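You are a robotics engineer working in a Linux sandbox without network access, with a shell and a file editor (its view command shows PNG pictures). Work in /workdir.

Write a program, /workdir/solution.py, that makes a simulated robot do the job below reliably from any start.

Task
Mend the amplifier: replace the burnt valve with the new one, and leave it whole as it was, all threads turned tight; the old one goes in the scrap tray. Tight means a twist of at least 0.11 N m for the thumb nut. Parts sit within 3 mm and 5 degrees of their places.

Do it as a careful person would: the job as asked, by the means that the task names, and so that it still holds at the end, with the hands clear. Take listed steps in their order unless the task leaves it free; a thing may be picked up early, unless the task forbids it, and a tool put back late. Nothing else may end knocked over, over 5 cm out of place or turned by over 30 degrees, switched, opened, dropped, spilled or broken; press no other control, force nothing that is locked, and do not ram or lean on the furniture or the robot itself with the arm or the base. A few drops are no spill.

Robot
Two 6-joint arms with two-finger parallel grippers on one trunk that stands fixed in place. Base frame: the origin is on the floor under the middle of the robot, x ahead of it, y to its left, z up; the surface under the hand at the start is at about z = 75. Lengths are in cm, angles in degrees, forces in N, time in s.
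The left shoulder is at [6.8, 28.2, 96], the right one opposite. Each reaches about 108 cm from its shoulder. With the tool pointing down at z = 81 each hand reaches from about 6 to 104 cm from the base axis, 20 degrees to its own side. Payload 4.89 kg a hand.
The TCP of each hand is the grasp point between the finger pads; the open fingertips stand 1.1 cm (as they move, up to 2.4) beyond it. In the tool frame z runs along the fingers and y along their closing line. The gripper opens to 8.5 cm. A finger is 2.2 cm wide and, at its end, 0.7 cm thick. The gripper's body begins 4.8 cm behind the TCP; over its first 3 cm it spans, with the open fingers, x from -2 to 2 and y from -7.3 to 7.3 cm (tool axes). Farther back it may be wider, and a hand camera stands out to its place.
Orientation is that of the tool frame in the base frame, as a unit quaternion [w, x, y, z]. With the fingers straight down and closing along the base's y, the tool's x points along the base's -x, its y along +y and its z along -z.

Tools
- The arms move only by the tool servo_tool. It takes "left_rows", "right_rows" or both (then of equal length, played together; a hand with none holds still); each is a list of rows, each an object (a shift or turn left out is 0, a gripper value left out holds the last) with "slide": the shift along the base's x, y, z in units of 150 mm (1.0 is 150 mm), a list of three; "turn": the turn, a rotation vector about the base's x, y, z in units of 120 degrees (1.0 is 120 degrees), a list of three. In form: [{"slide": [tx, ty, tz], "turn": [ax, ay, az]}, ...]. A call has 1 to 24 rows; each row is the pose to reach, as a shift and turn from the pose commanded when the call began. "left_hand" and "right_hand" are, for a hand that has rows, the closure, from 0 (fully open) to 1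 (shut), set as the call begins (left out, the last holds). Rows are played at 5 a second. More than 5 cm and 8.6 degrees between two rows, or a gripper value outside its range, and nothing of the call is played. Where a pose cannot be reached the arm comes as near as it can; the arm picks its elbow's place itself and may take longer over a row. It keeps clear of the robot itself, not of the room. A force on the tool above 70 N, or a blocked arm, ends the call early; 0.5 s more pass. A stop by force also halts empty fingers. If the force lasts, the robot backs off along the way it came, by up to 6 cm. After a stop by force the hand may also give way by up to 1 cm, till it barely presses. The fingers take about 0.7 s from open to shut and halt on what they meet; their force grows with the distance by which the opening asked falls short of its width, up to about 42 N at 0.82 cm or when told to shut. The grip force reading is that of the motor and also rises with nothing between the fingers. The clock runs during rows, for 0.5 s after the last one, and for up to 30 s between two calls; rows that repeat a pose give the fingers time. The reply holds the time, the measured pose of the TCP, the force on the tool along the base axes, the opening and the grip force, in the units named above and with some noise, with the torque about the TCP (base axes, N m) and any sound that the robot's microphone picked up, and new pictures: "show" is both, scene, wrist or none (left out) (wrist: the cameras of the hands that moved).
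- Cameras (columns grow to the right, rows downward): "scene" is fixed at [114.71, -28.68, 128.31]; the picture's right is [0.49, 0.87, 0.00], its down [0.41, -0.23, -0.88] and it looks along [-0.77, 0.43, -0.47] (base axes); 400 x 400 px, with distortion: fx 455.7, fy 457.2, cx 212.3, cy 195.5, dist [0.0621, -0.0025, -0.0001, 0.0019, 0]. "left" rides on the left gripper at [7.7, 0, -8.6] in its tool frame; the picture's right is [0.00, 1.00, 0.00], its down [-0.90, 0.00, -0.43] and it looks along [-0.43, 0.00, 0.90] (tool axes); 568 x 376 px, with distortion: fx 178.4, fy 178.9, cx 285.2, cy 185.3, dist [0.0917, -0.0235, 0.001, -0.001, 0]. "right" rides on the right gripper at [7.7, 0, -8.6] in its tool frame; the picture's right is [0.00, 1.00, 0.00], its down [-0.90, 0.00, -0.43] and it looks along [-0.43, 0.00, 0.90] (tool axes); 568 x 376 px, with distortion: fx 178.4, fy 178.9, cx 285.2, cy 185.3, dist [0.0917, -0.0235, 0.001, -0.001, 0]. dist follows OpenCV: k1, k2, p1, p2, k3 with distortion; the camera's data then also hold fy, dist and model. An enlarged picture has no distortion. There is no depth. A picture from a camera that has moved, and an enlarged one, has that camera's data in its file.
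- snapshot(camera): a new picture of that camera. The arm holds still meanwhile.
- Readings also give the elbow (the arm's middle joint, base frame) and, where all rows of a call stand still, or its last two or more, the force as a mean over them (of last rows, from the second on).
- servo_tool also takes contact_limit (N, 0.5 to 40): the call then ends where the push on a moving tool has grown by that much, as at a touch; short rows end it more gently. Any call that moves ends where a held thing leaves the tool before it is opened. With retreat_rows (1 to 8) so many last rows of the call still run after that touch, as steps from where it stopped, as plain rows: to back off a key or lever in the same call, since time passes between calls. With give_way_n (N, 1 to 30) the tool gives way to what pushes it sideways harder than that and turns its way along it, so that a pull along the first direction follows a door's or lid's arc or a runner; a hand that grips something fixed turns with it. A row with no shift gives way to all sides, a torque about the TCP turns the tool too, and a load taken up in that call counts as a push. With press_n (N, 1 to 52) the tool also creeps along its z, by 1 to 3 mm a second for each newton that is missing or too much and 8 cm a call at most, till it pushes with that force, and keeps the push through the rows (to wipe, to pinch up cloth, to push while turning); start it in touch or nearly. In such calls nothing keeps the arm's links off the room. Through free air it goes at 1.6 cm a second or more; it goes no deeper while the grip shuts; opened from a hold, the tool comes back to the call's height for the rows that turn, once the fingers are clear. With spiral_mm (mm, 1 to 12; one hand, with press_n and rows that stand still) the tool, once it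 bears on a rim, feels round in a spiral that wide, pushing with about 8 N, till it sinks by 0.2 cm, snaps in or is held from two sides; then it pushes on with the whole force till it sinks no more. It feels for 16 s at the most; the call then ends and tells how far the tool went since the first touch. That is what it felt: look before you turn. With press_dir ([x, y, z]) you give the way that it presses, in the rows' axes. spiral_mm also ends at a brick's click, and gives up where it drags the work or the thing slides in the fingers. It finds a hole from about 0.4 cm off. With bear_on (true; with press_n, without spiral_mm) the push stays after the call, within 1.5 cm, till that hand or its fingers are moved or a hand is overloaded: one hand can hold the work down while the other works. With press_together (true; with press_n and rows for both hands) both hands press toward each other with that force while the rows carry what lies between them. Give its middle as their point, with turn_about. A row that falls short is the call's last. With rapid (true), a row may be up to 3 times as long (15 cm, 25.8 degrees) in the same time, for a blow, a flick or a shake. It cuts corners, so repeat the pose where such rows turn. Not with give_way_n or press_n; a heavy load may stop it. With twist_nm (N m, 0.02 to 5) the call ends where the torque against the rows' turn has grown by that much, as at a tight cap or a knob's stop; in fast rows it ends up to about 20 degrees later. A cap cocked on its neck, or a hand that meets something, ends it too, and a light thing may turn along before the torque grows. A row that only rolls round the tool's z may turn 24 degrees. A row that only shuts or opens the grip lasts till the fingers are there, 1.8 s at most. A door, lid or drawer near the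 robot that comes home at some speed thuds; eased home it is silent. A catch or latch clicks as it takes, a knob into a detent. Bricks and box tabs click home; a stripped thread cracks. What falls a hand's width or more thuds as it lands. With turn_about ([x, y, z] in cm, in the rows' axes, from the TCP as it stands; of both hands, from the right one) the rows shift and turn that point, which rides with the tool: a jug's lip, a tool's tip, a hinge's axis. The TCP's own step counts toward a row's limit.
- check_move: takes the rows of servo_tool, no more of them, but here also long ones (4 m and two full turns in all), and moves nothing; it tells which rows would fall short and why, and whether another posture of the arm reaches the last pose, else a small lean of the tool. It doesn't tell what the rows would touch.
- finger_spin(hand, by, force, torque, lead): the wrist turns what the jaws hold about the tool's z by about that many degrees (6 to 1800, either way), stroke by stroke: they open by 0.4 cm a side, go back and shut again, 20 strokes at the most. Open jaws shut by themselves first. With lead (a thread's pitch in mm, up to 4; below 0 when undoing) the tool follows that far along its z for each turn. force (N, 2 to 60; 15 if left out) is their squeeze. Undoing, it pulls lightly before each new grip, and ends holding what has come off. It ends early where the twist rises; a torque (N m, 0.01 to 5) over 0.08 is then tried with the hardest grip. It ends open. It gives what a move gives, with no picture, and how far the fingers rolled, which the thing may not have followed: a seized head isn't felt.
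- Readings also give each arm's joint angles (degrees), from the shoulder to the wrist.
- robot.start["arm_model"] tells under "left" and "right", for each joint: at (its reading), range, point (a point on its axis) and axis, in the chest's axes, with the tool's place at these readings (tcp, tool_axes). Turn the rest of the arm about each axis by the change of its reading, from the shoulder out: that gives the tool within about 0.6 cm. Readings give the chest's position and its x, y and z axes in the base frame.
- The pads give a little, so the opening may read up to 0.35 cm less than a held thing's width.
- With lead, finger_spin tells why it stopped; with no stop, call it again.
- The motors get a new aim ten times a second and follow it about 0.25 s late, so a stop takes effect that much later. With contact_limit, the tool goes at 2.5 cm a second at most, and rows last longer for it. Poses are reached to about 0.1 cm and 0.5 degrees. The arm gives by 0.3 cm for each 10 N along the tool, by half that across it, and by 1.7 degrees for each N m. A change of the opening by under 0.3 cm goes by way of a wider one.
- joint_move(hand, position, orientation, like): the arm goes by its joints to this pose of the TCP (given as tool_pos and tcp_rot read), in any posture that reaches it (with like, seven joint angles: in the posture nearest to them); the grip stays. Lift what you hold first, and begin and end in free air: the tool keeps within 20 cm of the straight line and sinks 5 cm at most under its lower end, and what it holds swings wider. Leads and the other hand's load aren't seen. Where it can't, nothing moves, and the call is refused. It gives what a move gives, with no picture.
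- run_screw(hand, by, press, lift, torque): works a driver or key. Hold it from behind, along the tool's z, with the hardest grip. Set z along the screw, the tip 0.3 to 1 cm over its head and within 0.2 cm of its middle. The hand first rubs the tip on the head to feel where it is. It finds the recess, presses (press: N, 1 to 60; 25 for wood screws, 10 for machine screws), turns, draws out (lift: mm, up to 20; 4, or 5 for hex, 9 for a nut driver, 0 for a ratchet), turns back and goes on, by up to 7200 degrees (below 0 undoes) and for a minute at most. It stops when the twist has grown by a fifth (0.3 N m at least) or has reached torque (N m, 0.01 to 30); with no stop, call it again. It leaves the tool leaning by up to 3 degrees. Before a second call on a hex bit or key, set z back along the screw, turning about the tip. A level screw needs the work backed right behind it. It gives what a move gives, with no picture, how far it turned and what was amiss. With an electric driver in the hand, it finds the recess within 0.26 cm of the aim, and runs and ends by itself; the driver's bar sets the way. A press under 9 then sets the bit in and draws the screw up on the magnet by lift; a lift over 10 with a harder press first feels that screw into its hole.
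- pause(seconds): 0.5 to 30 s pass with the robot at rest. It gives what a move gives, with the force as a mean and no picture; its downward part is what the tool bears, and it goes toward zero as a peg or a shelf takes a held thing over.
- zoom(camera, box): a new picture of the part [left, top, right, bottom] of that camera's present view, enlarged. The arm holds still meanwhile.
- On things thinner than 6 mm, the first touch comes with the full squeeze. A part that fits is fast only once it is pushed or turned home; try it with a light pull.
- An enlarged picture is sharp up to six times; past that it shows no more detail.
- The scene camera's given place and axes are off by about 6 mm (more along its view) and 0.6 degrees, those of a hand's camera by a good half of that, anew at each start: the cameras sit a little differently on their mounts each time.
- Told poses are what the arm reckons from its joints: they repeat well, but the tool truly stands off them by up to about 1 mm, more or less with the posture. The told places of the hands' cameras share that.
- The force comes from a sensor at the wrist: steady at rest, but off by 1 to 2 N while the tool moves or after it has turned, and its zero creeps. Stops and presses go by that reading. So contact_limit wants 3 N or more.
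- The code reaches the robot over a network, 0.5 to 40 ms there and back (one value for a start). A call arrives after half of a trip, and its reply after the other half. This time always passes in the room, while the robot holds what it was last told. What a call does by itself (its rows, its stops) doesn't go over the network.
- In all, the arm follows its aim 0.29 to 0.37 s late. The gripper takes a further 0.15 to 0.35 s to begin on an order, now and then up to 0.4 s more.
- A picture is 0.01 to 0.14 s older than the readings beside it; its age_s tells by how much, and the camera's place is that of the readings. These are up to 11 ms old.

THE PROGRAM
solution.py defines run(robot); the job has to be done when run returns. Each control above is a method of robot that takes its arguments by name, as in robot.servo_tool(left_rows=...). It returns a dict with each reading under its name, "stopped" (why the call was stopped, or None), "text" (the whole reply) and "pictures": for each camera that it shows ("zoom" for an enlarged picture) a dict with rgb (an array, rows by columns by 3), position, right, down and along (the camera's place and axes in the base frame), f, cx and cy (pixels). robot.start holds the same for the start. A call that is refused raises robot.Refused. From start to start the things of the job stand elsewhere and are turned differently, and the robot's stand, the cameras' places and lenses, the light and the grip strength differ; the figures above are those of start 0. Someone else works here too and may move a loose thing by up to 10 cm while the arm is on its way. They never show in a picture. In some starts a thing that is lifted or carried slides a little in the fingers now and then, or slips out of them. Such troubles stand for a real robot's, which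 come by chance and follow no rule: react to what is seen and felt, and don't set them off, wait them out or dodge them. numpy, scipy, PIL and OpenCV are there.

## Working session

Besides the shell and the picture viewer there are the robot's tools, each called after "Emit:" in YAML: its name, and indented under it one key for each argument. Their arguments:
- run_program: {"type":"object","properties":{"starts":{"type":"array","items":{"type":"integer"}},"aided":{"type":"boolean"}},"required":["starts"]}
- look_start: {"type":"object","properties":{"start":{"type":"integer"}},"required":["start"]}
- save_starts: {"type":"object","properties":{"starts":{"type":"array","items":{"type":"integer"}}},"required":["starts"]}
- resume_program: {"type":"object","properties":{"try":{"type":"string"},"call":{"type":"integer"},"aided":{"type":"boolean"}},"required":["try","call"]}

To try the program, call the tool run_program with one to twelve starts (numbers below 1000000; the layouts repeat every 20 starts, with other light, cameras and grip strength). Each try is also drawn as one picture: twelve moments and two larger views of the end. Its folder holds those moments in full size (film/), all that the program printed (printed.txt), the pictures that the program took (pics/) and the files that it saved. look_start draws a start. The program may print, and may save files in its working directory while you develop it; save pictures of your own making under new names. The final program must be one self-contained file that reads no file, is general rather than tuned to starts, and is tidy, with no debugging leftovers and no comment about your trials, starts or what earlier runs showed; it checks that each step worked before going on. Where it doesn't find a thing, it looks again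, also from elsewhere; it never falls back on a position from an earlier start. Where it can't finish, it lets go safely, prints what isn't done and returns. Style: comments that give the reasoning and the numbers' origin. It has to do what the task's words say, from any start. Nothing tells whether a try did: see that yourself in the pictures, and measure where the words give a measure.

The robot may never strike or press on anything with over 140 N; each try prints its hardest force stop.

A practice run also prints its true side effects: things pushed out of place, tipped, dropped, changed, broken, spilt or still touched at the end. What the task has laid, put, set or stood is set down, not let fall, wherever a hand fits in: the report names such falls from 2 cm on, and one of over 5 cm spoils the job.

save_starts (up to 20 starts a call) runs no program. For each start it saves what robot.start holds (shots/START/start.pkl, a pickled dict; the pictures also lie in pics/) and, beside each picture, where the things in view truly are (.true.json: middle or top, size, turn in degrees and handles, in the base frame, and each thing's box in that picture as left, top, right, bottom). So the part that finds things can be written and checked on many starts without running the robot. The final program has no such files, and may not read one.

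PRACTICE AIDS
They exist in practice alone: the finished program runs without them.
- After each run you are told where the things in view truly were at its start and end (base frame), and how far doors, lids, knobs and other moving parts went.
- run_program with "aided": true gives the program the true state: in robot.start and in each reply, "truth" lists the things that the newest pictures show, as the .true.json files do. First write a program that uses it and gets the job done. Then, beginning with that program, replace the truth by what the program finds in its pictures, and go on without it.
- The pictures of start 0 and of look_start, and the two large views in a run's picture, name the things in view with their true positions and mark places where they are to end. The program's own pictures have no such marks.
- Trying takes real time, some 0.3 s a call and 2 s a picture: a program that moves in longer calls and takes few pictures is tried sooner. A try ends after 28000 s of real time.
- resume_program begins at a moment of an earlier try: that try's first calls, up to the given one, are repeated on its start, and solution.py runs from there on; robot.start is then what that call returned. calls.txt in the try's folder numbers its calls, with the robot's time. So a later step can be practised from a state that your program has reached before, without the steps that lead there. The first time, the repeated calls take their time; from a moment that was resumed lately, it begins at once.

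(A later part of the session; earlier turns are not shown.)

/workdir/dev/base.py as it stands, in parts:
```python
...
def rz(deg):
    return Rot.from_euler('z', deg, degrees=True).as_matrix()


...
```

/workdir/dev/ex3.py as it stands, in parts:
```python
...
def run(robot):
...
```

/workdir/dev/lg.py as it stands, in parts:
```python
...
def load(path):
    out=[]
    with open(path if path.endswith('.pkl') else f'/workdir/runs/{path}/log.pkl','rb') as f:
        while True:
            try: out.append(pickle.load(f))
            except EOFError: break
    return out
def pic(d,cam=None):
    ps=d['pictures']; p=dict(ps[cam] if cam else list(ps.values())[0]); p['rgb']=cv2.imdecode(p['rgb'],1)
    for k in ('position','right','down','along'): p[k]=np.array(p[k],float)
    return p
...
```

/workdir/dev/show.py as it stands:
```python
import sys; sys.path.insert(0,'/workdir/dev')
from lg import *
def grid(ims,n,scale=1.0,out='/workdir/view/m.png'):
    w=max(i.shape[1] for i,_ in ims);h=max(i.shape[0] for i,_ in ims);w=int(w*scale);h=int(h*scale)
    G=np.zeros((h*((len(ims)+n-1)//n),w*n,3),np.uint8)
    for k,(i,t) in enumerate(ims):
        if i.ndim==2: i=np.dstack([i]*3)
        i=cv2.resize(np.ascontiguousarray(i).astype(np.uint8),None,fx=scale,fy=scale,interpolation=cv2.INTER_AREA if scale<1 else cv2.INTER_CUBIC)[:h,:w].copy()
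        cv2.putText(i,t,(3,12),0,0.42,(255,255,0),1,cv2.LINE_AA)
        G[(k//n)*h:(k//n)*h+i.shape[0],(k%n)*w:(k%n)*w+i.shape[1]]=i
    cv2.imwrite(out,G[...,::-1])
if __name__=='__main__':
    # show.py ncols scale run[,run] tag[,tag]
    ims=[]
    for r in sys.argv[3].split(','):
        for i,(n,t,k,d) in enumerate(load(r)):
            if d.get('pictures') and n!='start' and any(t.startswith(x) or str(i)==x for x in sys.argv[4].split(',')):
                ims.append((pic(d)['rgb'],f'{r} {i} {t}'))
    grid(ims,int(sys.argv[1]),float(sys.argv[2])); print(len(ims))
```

View /workdir/view/m1.png

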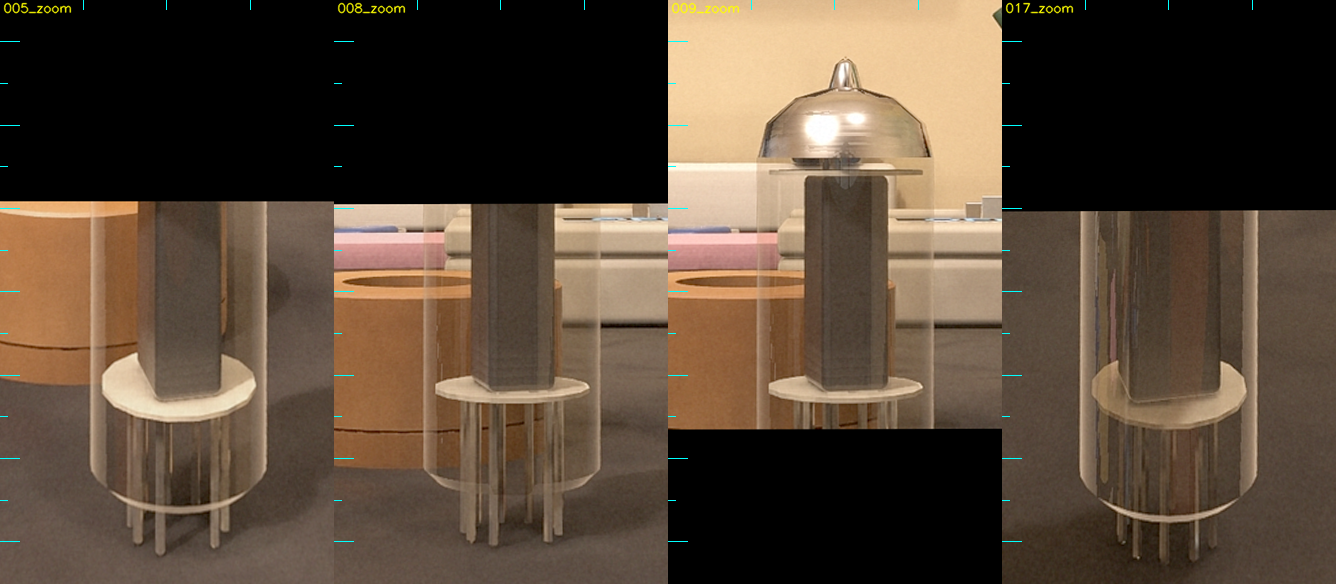

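View /workdir/view/m.png

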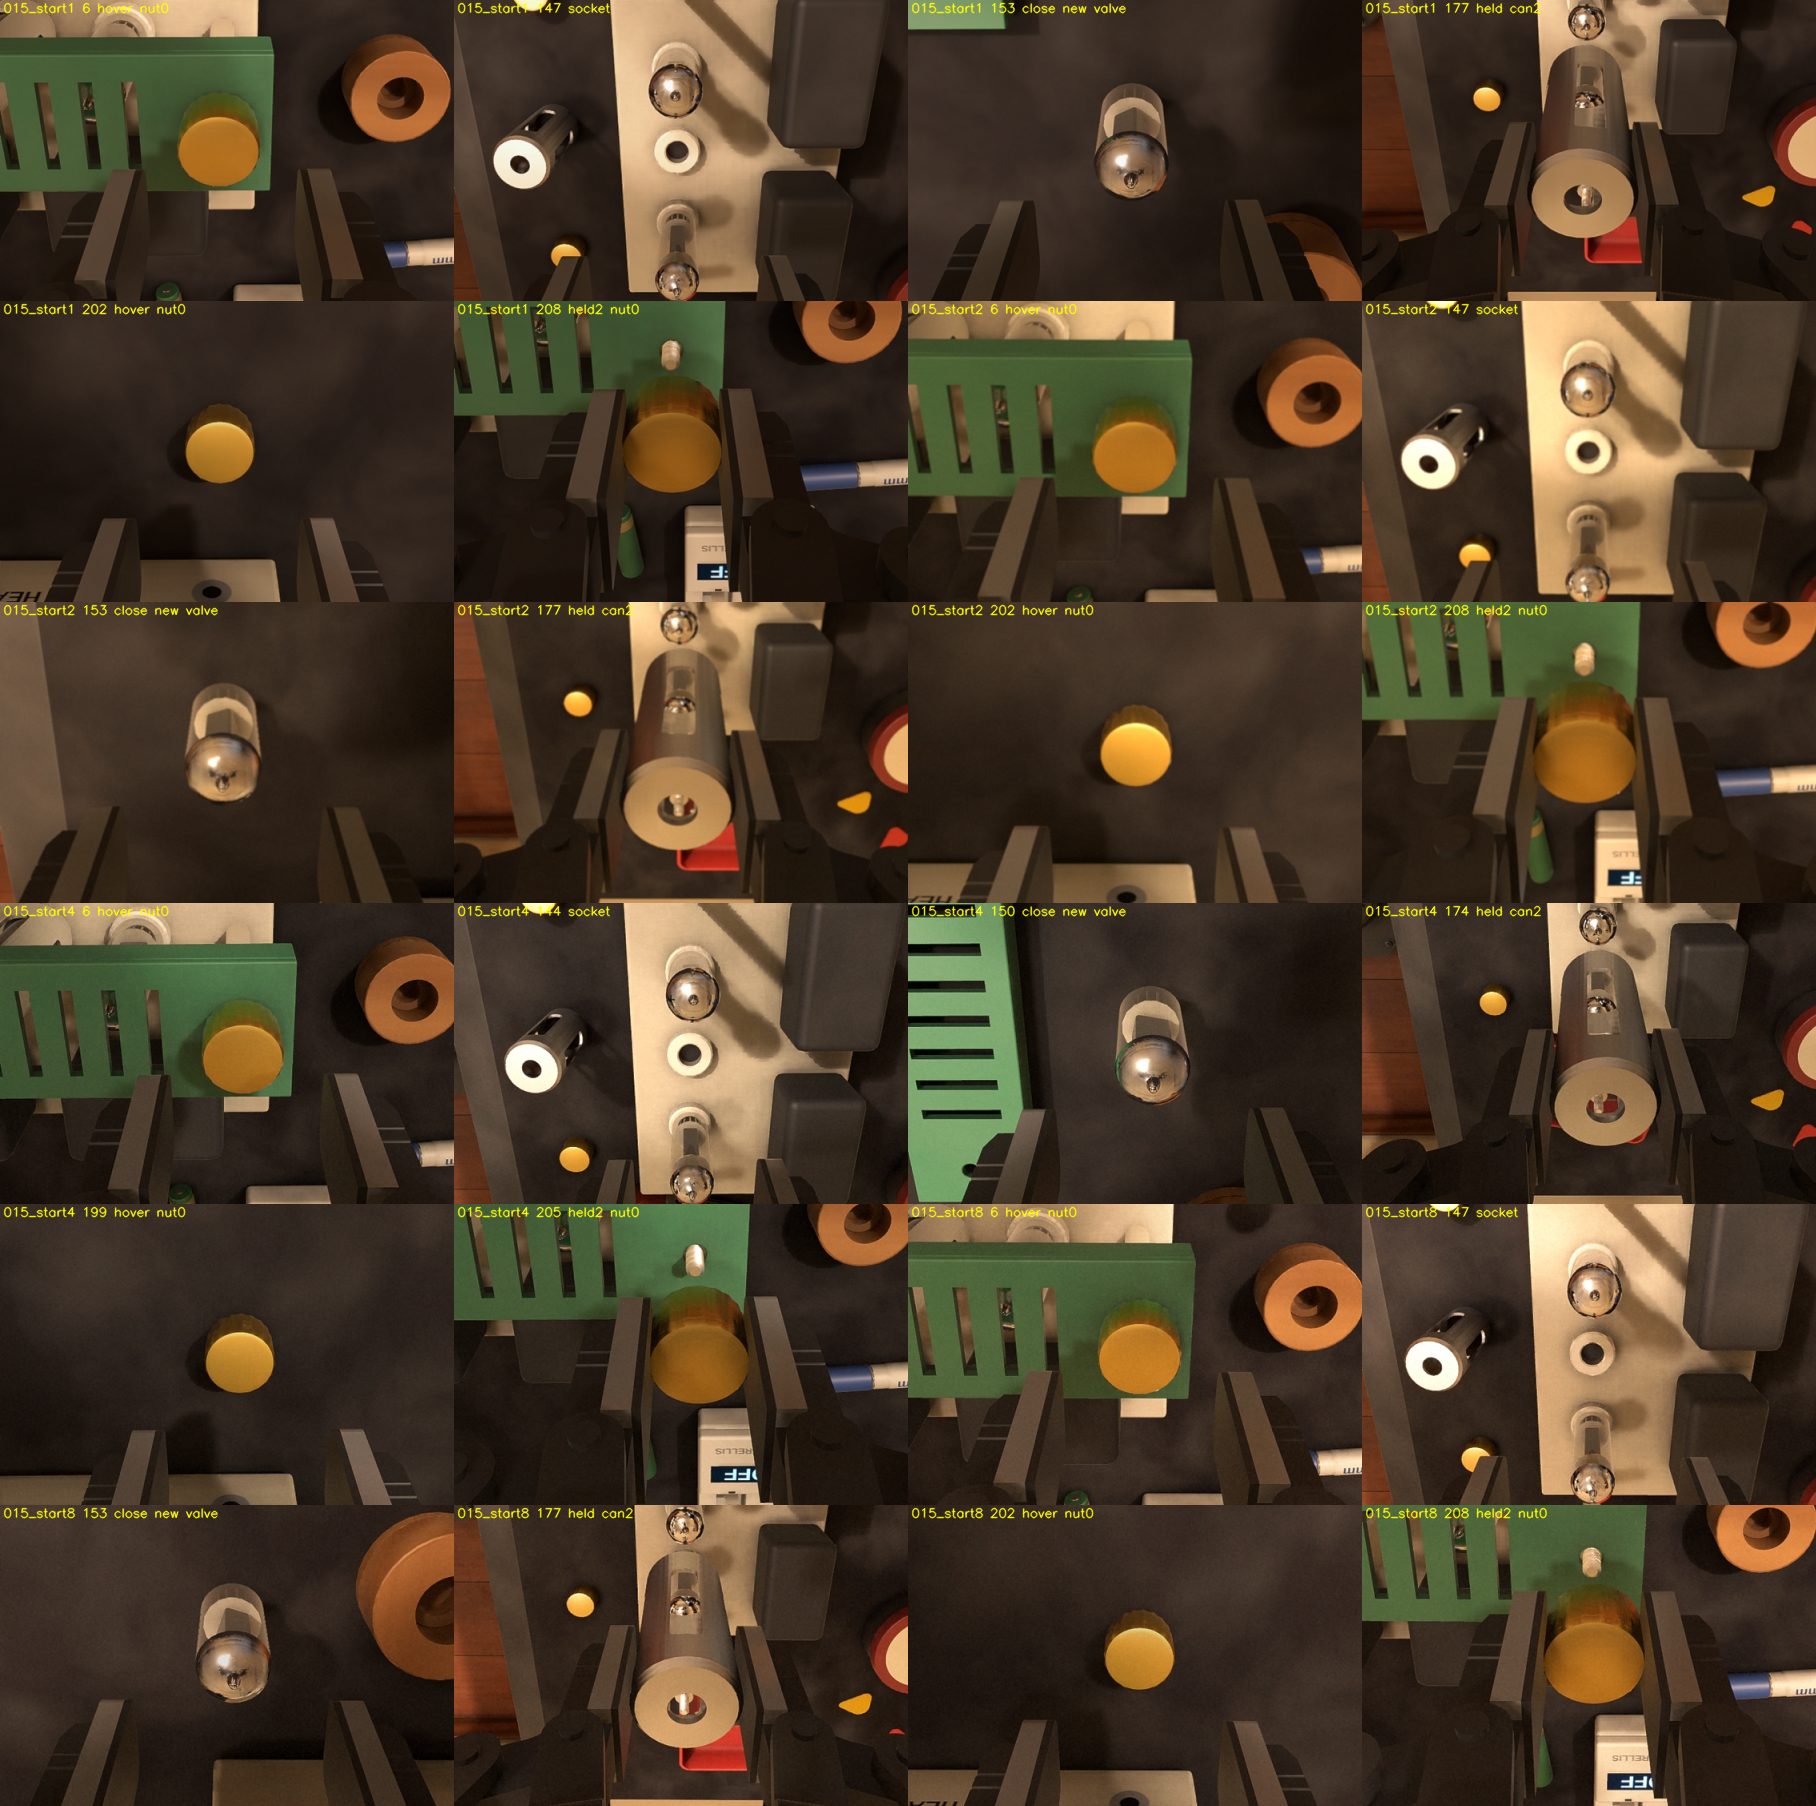

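```bash
mkdir -p /workdir/src; cd /workdir; cat > src/a_geom.py <<'E'
import itertools
import math

import cv2
import numpy as np
from scipy.optimize import least_squares
from scipy.spatial.transform import Rotation

X, Y, Z = np.eye(3)


def unit(v):
    return v / np.maximum(np.linalg.norm(v, axis=-1, keepdims=True), 1e-9)


def wrap(degrees):
    return (degrees + 180) % 360 - 180


def turn(degrees):
    """Rotation matrix of a rotation vector in degrees."""
    return Rotation.from_rotvec(np.array(degrees, float), degrees=True).as_matrix()


def angle(a, b):
    return math.degrees(math.acos(np.clip(unit(a) @ unit(b), -1, 1)))


def heading(v):
    return math.degrees(math.atan2(v[1], v[0]))


def level(v, z=0.0):
    return np.array([v[0], v[1], z])


def span(a, b):
    """Horizontal distance."""
    return math.hypot(a[0] - b[0], a[1] - b[1])


class Pose:
    def __init__(self, t=(0, 0, 0), R=np.eye(3)):
        self.t, self.R = np.array(t, float), R

    def __call__(self, points):
        return np.asarray(points, float) @ self.R.T + self.t

    def __matmul__(self, other):
        return Pose(self(other.t), self.R @ other.R)

    def __add__(self, shift):
        return Pose(self.t + shift, self.R)

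    def inverse(self):
        return Pose(-self.R.T @ self.t, self.R.T)

    def nudged(self, q):
        """Shifted by q[:3] and turned about its own origin by q[3:], in the outer axes."""
        return Pose(self.t + q[:3], turn(q[3:]) @ self.R)

    def toward(self, other, share):
        swing = Rotation.from_matrix(other.R @ self.R.T).as_rotvec(degrees=True)
        return self.nudged(share * np.r_[other.t - self.t, swing])

    @property
    def yaw(self):
        return heading(self.R[:, 0])

    @property
    def tilt(self):
        return angle(self.R[:, 2], Z)


E
cat > src/b_shapes.py <<'E'
# ---------------------------------------------------------------- shapes

class Shape:
    """Points on the edges of a faceted body: place, direction, the normals of the two faces
    that meet there, and whether the edge shows even when both faces do (a crease)."""

    def __init__(self, *pieces):
        rows = np.vstack(pieces)
        self.place, self.run, self.face_a, self.face_b = np.split(rows[:, :12], 4, axis=1)
        self.crease = rows[:, 12] > 0

    def contour(self, eye):
        """The points that show as edges from eye, and the normals of their planes of sight."""
        sight = eye - self.place
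        a, b = (sight * self.face_a).sum(1) > 0, (sight * self.face_b).sum(1) > 0
        shows = (a != b) | (self.crease & a & b)
        normal = unit(np.cross(self.run[shows], sight[shows]))
        return self.place[shows], normal


def edge(start, end, face_a, face_b, gap, crease=False):
    start, end = np.array(start, float), np.array(end, float)
    n = max(1, round(np.linalg.norm(end - start) / gap))
    places = start + np.outer((np.arange(n) + 0.5) / n, end - start)
    return np.c_[places, np.tile(np.r_[unit(end - start), face_a, face_b, crease], (n, 1))]


def rim(half_x, half_y, z, face, gap, at=(0, 0), hollow=False):
    """The four edges round a level rectangular face, or round a hole in it."""
    centre, rows = np.r_[at, z], []
    for out, along in ((half_x * X, half_y * Y), (half_y * Y, half_x * X)):
        for side in (out, -out):
            wall = unit(-side if hollow else side)
            rows.append(edge(centre + side - along, centre + side + along, face, wall, gap))
    return np.vstack(rows)


def lathe(profile, creases=(), gap=0.2, facets=40):
    """A turned body. The profile lists (radius, height) with the material on its left."""
    profile = np.array(profile, float)
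    slope = unit(np.diff(profile, axis=0))
    normal = np.c_[slope[:, 1], -slope[:, 0]]
    half = math.pi / facets

    def place(rz, a):
        return np.array([rz[0] * math.cos(a), rz[0] * math.sin(a), rz[1]])

    rows = []
    for k, a in enumerate(np.arange(facets) * 2 * half):
        for i in range(1, len(profile) - 1):
            if k % max(1, round(gap / (2 * half * profile[i, 0]))) == 0:
                rows.append(np.r_[place(profile[i], a), place((1, 0), a + math.pi / 2),
                                  place(normal[i - 1], a), place(normal[i], a), i in creases])
        for i in np.flatnonzero(abs(normal[:, 0]) > 0.3):
            rows.append(edge(place(profile[i], a), place(profile[i + 1], a),
                             place(normal[i], a - half), place(normal[i], a + half), gap))
    return np.vstack(rows)


def shifted(rows, by):
    return rows + np.r_[by, np.zeros(10)]


E
cat > src/c_vision.py <<'E'
# ---------------------------------------------------------------- seeing

class View:
    """A picture without distortion, and the camera's pose."""

    def __init__(self, picture):
        self.rgb = np.ascontiguousarray(picture['rgb'])
        self.f, self.centre = picture['f'], np.array([picture['cx'], picture['cy']])
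        axes = np.column_stack([picture['right'], picture['down'], picture['along']])
        self.told = self.camera = Pose(picture['position'], Rotation.from_matrix(axes).as_matrix())
        self.open = np.ones(self.rgb.shape[:2], np.uint8)
        # In logarithms an edge is as strong in the shade as in the light; the
        # added 25 grey levels keep the grain of dark places from counting.
        self.tone = np.log(self.rgb.astype(np.float32) + 25)
        self.smooth = cv2.GaussianBlur(self.tone, (0, 0), 0.9)
        self.fields = {}

    def project(self, points, camera=None):
        camera = camera or self.camera
        p = (points - camera.t) @ camera.R
        return self.f * p[..., :2] / np.maximum(p[..., 2:], 0.5) + self.centre

    def scale(self, point):
        """Pixels to the centimetre there."""
        return self.f / max((point - self.camera.t) @ self.camera.R[:, 2], 0.5)

    def sample(self, image, uv, how=cv2.INTER_LINEAR):
        uv = np.asarray(uv, np.float32)
        return cv2.remap(image, uv[..., 0], uv[..., 1], how)

    def shows(self, uv):
        """Which of these pixels lie in the picture and are not hidden by the hand."""
        return self.sample(self.open, np.reshape(uv, (-1, 1, 2)), cv2.INTER_NEAREST)[:, 0] > 0

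    def contour(self, shape, pose):
        """The shape's edge points (in its own frame), their pixels and their normals in the picture."""
        points, normals = shape.contour(pose.inverse()(self.camera.t))
        return points, self.project(pose(points)), unit((normals @ pose.R.T @ self.camera.R)[:, :2])

    def field(self, blur):
        """Cosine and sine of twice the direction of the edge at each pixel, faded where it is faint."""
        blur = round(max(blur, 1.0))
        if blur not in self.fields:
            soft = cv2.GaussianBlur(self.tone, (0, 0), blur)
            gx, gy = (cv2.Sobel(soft, -1, *order) * blur / 8 for order in ((1, 0), (0, 1)))
            xx, yy, xy = (gx * gx).sum(2), (gy * gy).sum(2), (gx * gy).sum(2)
            field = np.dstack([xx - yy, 2 * xy]) / (xx + yy + FAINT ** 2)[..., None]
            self.fields[blur] = field * self.open[..., None]
        return self.fields[blur]

    def agreement(self, shape, pose, shifts=np.zeros((1, 3)), slack=0.0):
        """For each shift of the pose, how well the picture's edges follow the shape's: about
        0 for chance and 1 at best. Edges may be off by slack (cm)."""
        points, _, normals = self.contour(shape, pose)
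        twice = np.c_[normals[:, 0] ** 2 - normals[:, 1] ** 2, 2 * normals[:, 0] * normals[:, 1]]
        uv = self.project(pose(points) + shifts[:, None])
        found = self.sample(self.field(slack * self.scale(pose.t)), uv)
        shown = self.sample(self.open, uv, cv2.INTER_NEAREST).sum(1)
        # A body of which little shows must not win with that little.
        return (found * twice).sum((1, 2)) / np.maximum(shown, 0.6 * len(points))

    def matches(self, shape, pose, reach):
        """For each edge point, the edge of the picture that lies within reach (pixels) across it."""
        points, uv, normals = self.contour(shape, pose)
        steps = np.arange(-reach - 1, reach + 1.01, 0.5)
        line = self.sample(self.smooth, uv[:, None] + steps[:, None] * normals[:, None])
        slope = np.linalg.norm(line[:, 2:] - line[:, :-2], axis=2)
        before, here, after = slope[:, :-2], slope[:, 1:-1], slope[:, 2:]
        steps = steps[2:-2]
        peaks = (here >= before) & (here > after) & (here > FAINT / 2)
        best = (peaks * np.sqrt(here) * (1 - 0.6 * (steps / reach) ** 2)).argmax(1)
        at = np.arange(len(points)), best
        bend = np.minimum(before[at] - 2 * here[at] + after[at], -1e-6)
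        offset = steps[best] + np.clip(0.25 * (before[at] - after[at]) / bend, -0.25, 0.25)
        margin = (reach + 1) * normals
        good = peaks[at] & self.shows(uv + margin) & self.shows(uv - margin)
        weight = here[at] / np.hypot(here[at], FAINT)
        return points[good], (uv + offset[:, None] * normals)[good], (normals * weight[:, None])[good]

    def plan(self, image, centre, half, cell):
        """The picture as a map of the level plane through centre, and the place of each of its cells."""
        ticks = np.arange(-half, half, cell)
        places = centre + ticks[:, None, None] * X + ticks[None, :, None] * Y
        return self.sample(image, self.project(places)), places


FAINT = 0.04   # slope of the tone per pixel: twice that of the grain
PIXEL = 0.7    # how far a matched edge may miss before it counts for less
HELD = 1e-3    # as a spread: this coordinate is not free


def solve(misses, start, spread, prior):
    """Least squares in which wrong matches fade out; spread is the doubt about each unknown."""
    def scaled(q):
        m = misses(q * spread) / PIXEL
        return np.r_[np.sign(m) * np.sqrt(np.log1p(m * m)), prior * q]
    return least_squares(scaled, start / spread, method='lm', diff_step=None, x_scale=1.0, max_nfev=200).x * spread


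def fit(views, shape, guess, spread, frame=Pose(), reaches=(5, 3, 2)):
    """The pose near guess that lays the shape's edges on those of the pictures, and the agreement.
    Guess, result and spread (3 shifts, 3 turns) are in the given frame."""
    spread, q = np.array(spread, float), np.zeros(6)
    for reach in reaches:
        pairs = [(view, *view.matches(shape, frame @ guess.nudged(q), reach)) for view in views]

        def misses(q):
            pose = frame @ guess.nudged(q)
            return np.concatenate([((view.project(pose(p)) - uv) * n).sum(1) for view, p, uv, n in pairs])
        q = solve(misses, q, spread, 1.0)
    pose = guess.nudged(q)
    return pose, float(np.mean([view.agreement(shape, frame @ pose)[0] for view in views]))


def lattice(radius, step, axes=(X, Y)):
    ticks = np.arange(-round(radius / step), round(radius / step) + 1) * step
    shifts = np.array([a * axes[0] + b * axes[1] for a in ticks for b in ticks])
    return shifts[np.linalg.norm(shifts, axis=1) <= radius + 1e-6]


def search(views, shape, poses, shifts, step, keep=1):
    """The best shifts of the given poses, best first, as (agreement, pose)."""
    found = []
    for pose in poses:
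        score = np.mean([view.agreement(shape, pose, shifts, 0.6 * step) for view in views], axis=0)
        found.append((score.max(), pose + shifts[score.argmax()]))
    return sorted(found, key=lambda pair: -pair[0])[:keep]


E
cat > dev/models.py <<'E'
SLOTS = np.arange(-5, 6) * 1.2
HOLE = lathe([(0.6, 1.5), (0.32, 1.5), (0.32, 1.2)], gap=0.15)
GUARD_EDGES = np.vstack([rim(2.2, 10, 1.5, Z, 0.35),
    *(edge((x, -10, 0), (x, 10, 0), np.sign(x) * X, -Z, 0.35) for x in (-2.2, 2.2)),
    *(rim(1.4, 0.2, 1.5, Z, 0.5, (0, y), hollow=True) for y in SLOTS)])
GUARD = Shape(GUARD_EDGES, shifted(HOLE, 8.5 * Y), shifted(HOLE, -8.5 * Y))
NUT_EDGES = lathe([(0, 0), (1.08, 0), (1.08, 1.5), (0, 1.5)], creases=[2], gap=0.17)
NUT = Shape(NUT_EDGES)
TOP = Shape(GUARD_EDGES, shifted(NUT_EDGES, (0, 8.5, 1.5)), shifted(NUT_EDGES, (0, -8.5, 1.5)))
E
cat > dev/vis.py <<'E'
import sys; sys.path.insert(0,'/workdir/dev')
from show import *
for f in ('src/a_geom.py','src/b_shapes.py','src/c_vision.py','dev/models.py'): exec(open('/workdir/'+f).read())
def draw(v,shape,pose,col=(0,255,255),im=None,k=2):
    im=cv2.resize(v.rgb,None,fx=k,fy=k,interpolation=cv2.INTER_CUBIC) if im is None else im
    for u in v.contour(shape,pose)[1]:
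        if abs(u).max()<5000: cv2.circle(im,tuple(np.round(((u+.5)*k-.5)*8).astype(int).tolist()),6,col,-1,cv2.LINE_AA,3)
    return im
def truth(d,name): return [t for t in d.get('truth',[]) if t['name']==name]
E
cat > dev/t3.py <<'E'
from vis import *
import time
def calib(views,guess):
    pairs=[]
    for v in views:
        s,p=search([v],TOP,[guess],lattice(1.2,0.1),0.1)[0]
        p,a=fit([v],TOP,p,[.3,.3,.4,.5,.5,.5],reaches=(7,5,3,2))
        pairs.append((v,*v.matches(TOP,p,2)))
    spread=np.array([.4,.4,.4,.4,.4,.4, 1,1,1,HELD,HELD,2]); q=np.zeros(12)
    for it in range(3):
        def misses(q):
            m=Pose().nudged(q[:6]); pose=guess.nudged(q[6:])
            return np.concatenate([((v.project(pose(p),v.told@m)-uv)*n).sum(1) for v,p,uv,n in pairs])
        if it==0: q=least_squares(lambda q: np.r_[misses(q),q/spread],q).x
        q=solve(misses,q,spread,1.0); r=misses(q)
        for v in views: v.camera=v.told@Pose().nudged(q[:6])
        pairs=[(v,*v.matches(TOP,guess.nudged(q[6:]),2)) for v in views]
    return q,r
if __name__=='__main__':
  ims=[]; mounts={}
  for s in range(12):
    L=load(f'013_start{s}'); c=truth(L[0][3],'valve guard')[0]['centre']
    views=[View(pic(d)) for n,t,k,d in L if t.startswith('cal')]
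    t0=time.time(); guess=Pose([c[0],c[1],86.5]); q,r=calib(views,guess); mounts[s]=q
    print(s,np.round(q[:6],2),np.round(q[[6,7,8,11]],3),'mad',round(np.median(abs(r)),2),len(r),[round(float(v.agreement(TOP,guess.nudged(q[6:]))[0]),2) for v in views],round(time.time()-t0,1))
    if s==0: ims=[(draw(v,TOP,guess.nudged(q[6:])),'') for v in views[:4]]
  grid(ims,2,0.8); pickle.dump(mounts,open('dev/mounts.pkl','wb'))
E
python3 dev/t3.py
```

```text
0 [ 0.08 -0.01  0.28 -0.08 -0.02 -0.38] [0.017 0.    0.009 0.372] mad 0.39 1301 [0.83, 0.82, 0.81, 0.81, 0.87] 0.5
1 [ 0.13 -0.02 -0.12  0.03  0.31  0.03] [-0.045 -0.095  0.05   0.166] mad 0.37 1340 [0.83, 0.83, 0.82, 0.81, 0.86] 0.4
2 [ 0.11 -0.06  0.38  0.24 -0.05 -0.4 ] [ 0.002 -0.023  0.004  0.006] mad 0.46 1263 [0.81, 0.82, 0.71, 0.78, 0.76] 0.5
3 [-0.04  0.02  0.13  0.24 -0.13  0.16] [ 0.05  -0.036  0.126 -0.201] mad 0.43 1282 [0.8, 0.81, 0.75, 0.8, 0.8] 0.5
4 [-0.39 -0.11 -0.03 -0.03  0.1  -0.12] [0.033 0.019 0.018 0.661] mad 0.4 1330 [0.84, 0.8, 0.85, 0.84, 0.83] 0.4
5 [ 0.01  0.17 -0.53  0.23  0.39  0.21] [-0.006 -0.052  0.043  0.069] mad 0.43 1379 [0.83, 0.82, 0.81, 0.8, 0.87] 0.5
6 [ 0.02  0.34  0.32  0.27 -0.01 -0.19] [ 0.068 -0.048 -0.074  0.07 ] mad 0.45 1287 [0.8, 0.82, 0.76, 0.81, 0.79] 0.4
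7 [ 0.26  0.1  -0.07 -0.33  0.36 -0.27] [ 0.119  0.041 -0.071  0.667] mad 0.41 1373 [0.78, 0.8, 0.77, 0.78, 0.78] 0.6
8 [-0.13  0.07  0.16  0.25  0.22 -0.18] [ 0.086  0.027  0.015 -0.128] mad 0.35 1301 [0.81, 0.82, 0.81, 0.81, 0.81] 0.6
9 [-0.18  0.33 -0.21 -0.05  0.19  0.15] [-0.061  0.035  0.012 -0.412] mad 0.41 1368 [0.8, 0.82, 0.73, 0.8, 0.78] 0.5
10 [-0.23  0.21 -0.38  0.35  0.12 -0.4 ] [0.115 0.072 0.    0.582] mad 0.44 1367 [0.82, 0.81, 0.84, 0.8, 0.85] 0.5
11 [-0.02 -0.18 -0.07  0.26 -0.06  0.25] [-0.049 -0.005 -0.038 -0.128] mad 0.4 1310 [0.82, 0.84, 0.81, 0.8, 0.83] 0.5
```

```bash
cd /workdir; sed -i "s/if t.startswith('cal')\]/if t.startswith(('cal','over0z'))]/" dev/t3.py; python3 dev/t3.py
```

```text
0 [ 0.07  0.03  0.26  0.05  0.03 -0.21] [0.016 0.001 0.012 0.21 ] mad 0.37 1622 [0.85, 0.83, 0.82, 0.82, 0.81, 0.88] 0.5
1 [ 0.14 -0.   -0.13  0.09  0.27  0.1 ] [-0.045 -0.094  0.049  0.091] mad 0.35 1664 [0.85, 0.83, 0.83, 0.81, 0.81, 0.87] 0.5
2 [ 0.08 -0.06  0.38  0.22  0.07 -0.42] [ 0.001 -0.021  0.003  0.04 ] mad 0.44 1589 [0.83, 0.81, 0.82, 0.71, 0.78, 0.76] 0.5
3 [-0.07  0.01  0.13  0.19 -0.03  0.03] [ 0.05  -0.037  0.122 -0.05 ] mad 0.41 1609 [0.82, 0.81, 0.81, 0.76, 0.8, 0.8] 0.5
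4 [-0.36 -0.06 -0.05  0.15  0.01  0.12] [0.033 0.019 0.021 0.412] mad 0.37 1665 [0.83, 0.84, 0.79, 0.86, 0.83, 0.83] 0.5
5 [-0.01  0.19 -0.53  0.3   0.46  0.29] [-0.006 -0.05   0.041 -0.012] mad 0.41 1713 [0.83, 0.83, 0.83, 0.82, 0.8, 0.87] 0.6
6 [ 0.    0.33  0.32  0.26  0.04 -0.22] [ 0.068 -0.047 -0.075  0.112] mad 0.41 1612 [0.83, 0.8, 0.82, 0.76, 0.81, 0.79] 0.5
7 [ 0.29  0.18 -0.08 -0.08  0.27  0.06] [ 0.121  0.04  -0.063  0.314] mad 0.42 1693 [0.85, 0.78, 0.79, 0.77, 0.78, 0.77] 0.5
8 [-0.17  0.06  0.16  0.21  0.33 -0.23] [ 0.086  0.027  0.019 -0.073] mad 0.32 1632 [0.86, 0.81, 0.82, 0.81, 0.81, 0.81] 0.4
9 [-0.28  0.27 -0.2  -0.23  0.48 -0.15] [-0.062  0.034  0.02  -0.067] mad 0.4 1689 [0.83, 0.79, 0.82, 0.75, 0.79, 0.77] 0.5
10 [-0.21  0.29 -0.38  0.62  0.06 -0.08] [ 0.116  0.073 -0.001  0.242] mad 0.4 1707 [0.83, 0.82, 0.81, 0.83, 0.8, 0.85] 0.5
11 [-0.1  -0.2  -0.07  0.2   0.18  0.2 ] [-0.048 -0.003 -0.035 -0.041] mad 0.36 1637 [0.83, 0.82, 0.83, 0.82, 0.81, 0.83] 0.5
```

View /workdir/view/m.png

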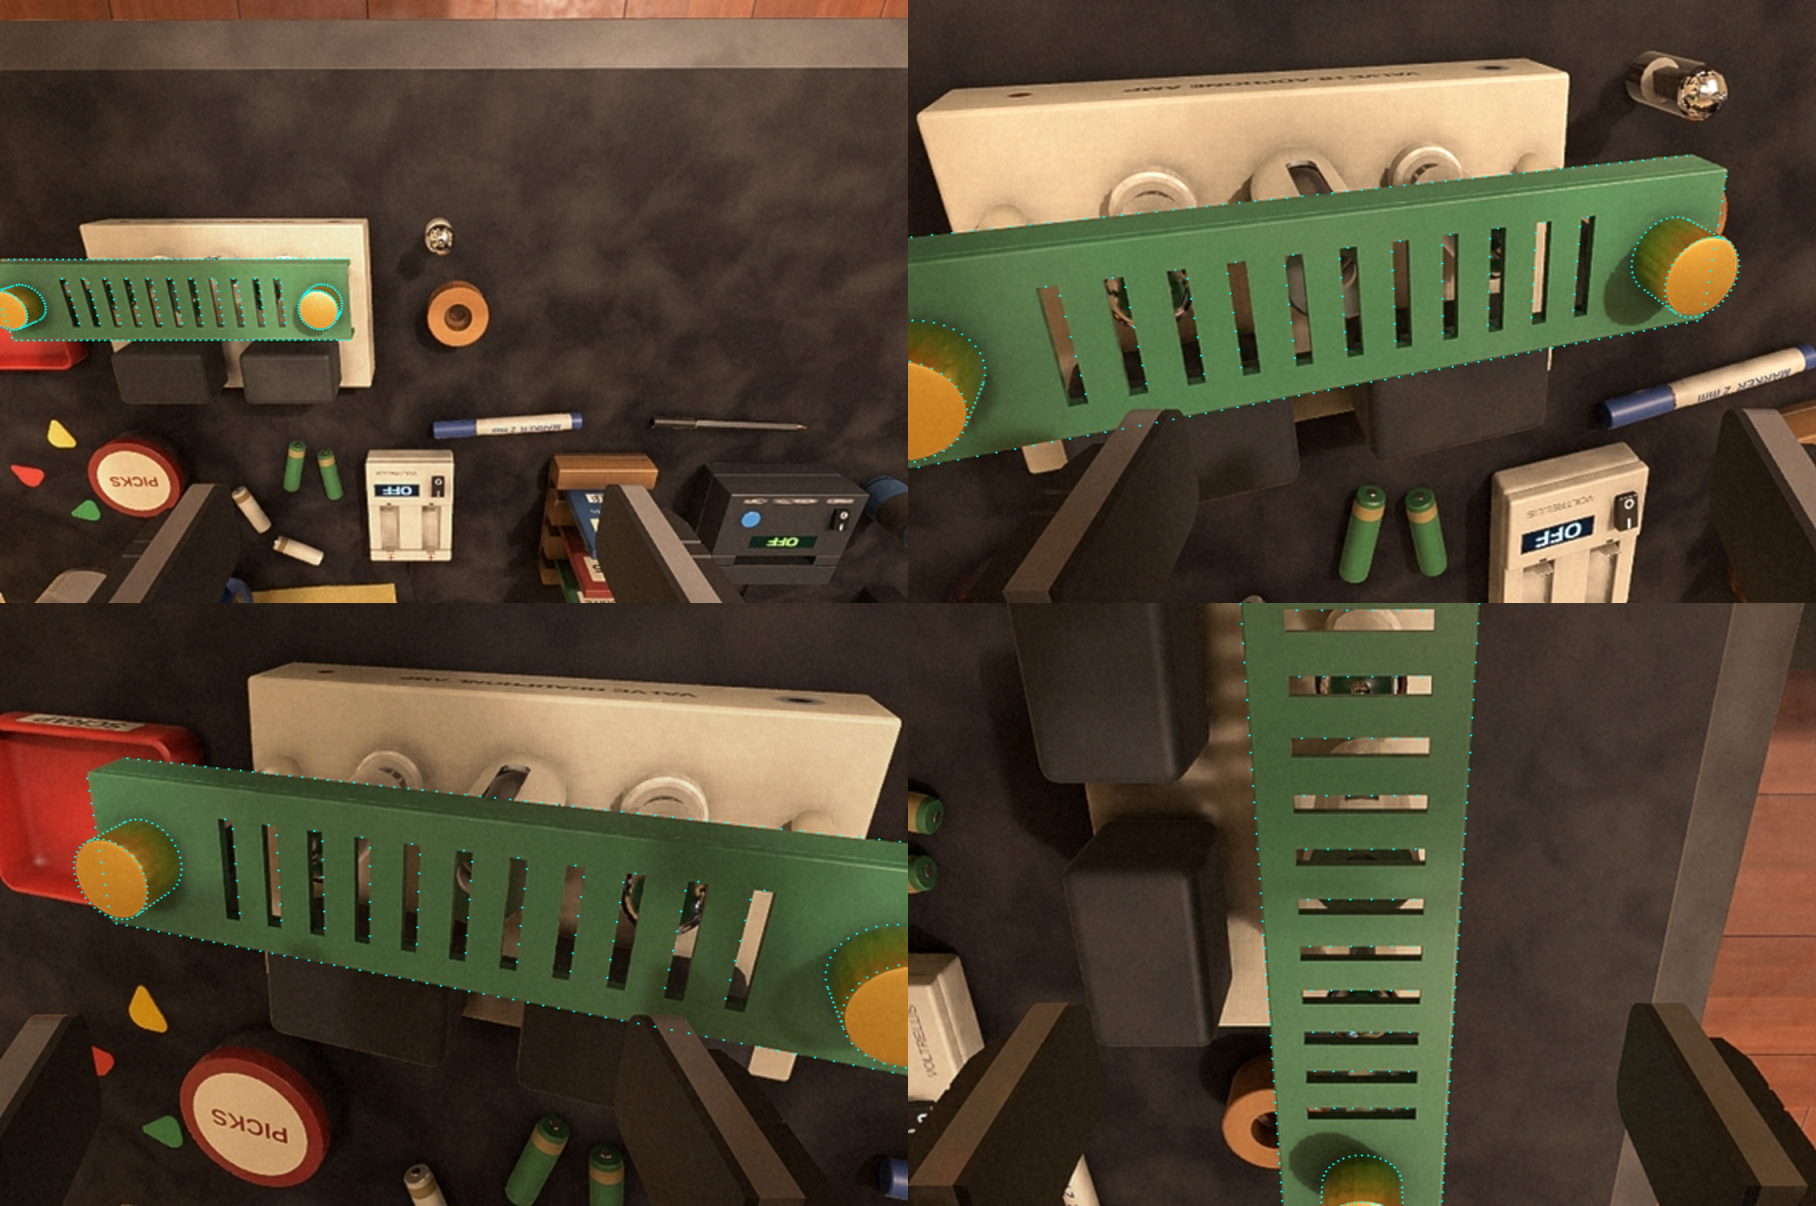

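```bash
cd /workdir; cat > dev/t4.py <<'E'
from t3 import *
for name,fn,off in [('log',lambda x:np.log(x+25),0),('lin',lambda x:x/100,0),('g1.5',lambda x:(x/110)**1.5,0),('g2.2',lambda x:(x/120)**2.2,0),('lin-.5',lambda x:x/100,-.5),('lin+.5',lambda x:x/100,.5)]:
    o=[];yw=[]
    for s in range(0,12):
        L=load(f'013_start{s}'); c=truth(L[0][3],'valve guard')[0]['centre']
        views=[View(pic(d)) for n,t,k,d in L if t.startswith(('cal','over0z'))]
        for v in views: v.smooth=cv2.GaussianBlur(fn(v.rgb.astype(np.float32)),(0,0),0.9); v.centre=v.centre+off
        q,r=calib(views,Pose([c[0],c[1],86.5])); o.append(np.median(abs(r))); yw.append(q[[8,11]])
    print(name,np.round(o,2),np.round(np.mean(o),3),np.round(np.mean(yw,0),3),np.round(np.std(yw,0),3))
E
python3 dev/t4.py
```

```text
log [0.37 0.35 0.44 0.41 0.37 0.41 0.41 0.42 0.32 0.4  0.4  0.36] 0.389 [0.009 0.098] [0.05  0.156]
lin [0.35 0.33 0.38 0.35 0.36 0.37 0.34 0.37 0.31 0.38 0.38 0.35] 0.354 [0.005 0.093] [0.053 0.166]
g1.5 [0.35 0.33 0.36 0.33 0.35 0.35 0.32 0.36 0.31 0.36 0.36 0.35] 0.344 [0.001 0.089] [0.054 0.168]
g2.2 [0.36 0.31 0.35 0.35 0.35 0.36 0.33 0.36 0.31 0.37 0.37 0.35] 0.348 [-0.003  0.094] [0.055 0.177]
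lin-.5 [0.36 0.32 0.38 0.34 0.35 0.37 0.34 0.37 0.31 0.37 0.37 0.34] 0.351 [0.005 0.06 ] [0.054 0.162]
lin+.5 [0.35 0.33 0.39 0.36 0.35 0.37 0.34 0.37 0.31 0.39 0.38 0.36] 0.358 [0.006 0.122] [0.052 0.17 ]
```

```bash
cd /workdir; sed -i 's|self.smooth = cv2.GaussianBlur(self.tone, (0, 0), 0.9)|self.smooth = cv2.GaussianBlur(self.rgb.astype(np.float32) / 100, (0, 0), 0.9)|' src/c_vision.py; python3 dev/t3.py >/dev/null
cat >> dev/vis.py <<'E'
def logs():
    M=pickle.load(open('/workdir/dev/mounts.pkl','rb'))
    for s in range(12):
        if s in (9,10): continue
        yield s,load('014_start0' if s==0 else f'015_start{s}'),M[s]
def view(d,q):
    v=View(pic(d)); v.camera=v.told@Pose().nudged(q[:6]); return v
def tool(d,side='left'):
    w=d[side+'_tcp_rot']; return Pose(d[side+'_tool_pos'],Rotation.from_quat([*w[1:],w[0]]).as_matrix())
def tagged(L,tag):
    last=None
    for n,t,k,d in L:
        if 'clock' in d: last=d
        if t==tag and k.get('camera')=='left': yield d,last
E
cat > dev/t5.py <<'E'
from vis import *
ims=[]
for s,L,q in logs():
    if s!=1: continue
    c=np.array(truth(L[0][3],'valve guard')[0]['centre'])+[q[6],q[7],0]
    for tag,z,half,cell in [('amp open',79.2,13,.03),('amp open',83.3,13,.03),('socket',80,2,.0046),('stud0',88.9,2,.0046),('hover screening can',86.2,2,.0046),('held nut0',88.9,2,0.0046)]:
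        d,_=next(tagged(L,tag)); v=view(d,q); p=level(c,z+q[8])+(8.5*Y if tag in('stud0','held nut0') else 0)
        im,_=v.plan(v.rgb,p,half,cell); im=np.clip(255*(im/255.)**0.8,0,255).astype(np.uint8)
        st=1 if half>5 else 0.2
        for k in np.arange(-half,half,st):
            i=int((k+half)/cell); l=16 if abs(k/st/5-round(k/st/5))<1e-3 else 7; im[i,:l]=(0,255,255); im[:l,i]=(0,255,255)
        m=int(half/cell); im[m,::4]=(255,0,0); im[::4,m]=(255,0,0)
        ims.append((im,f'{tag} {z}'))
grid(ims,3,0.75)
E
python3 dev/t5.py
```

```text
(no output)
```

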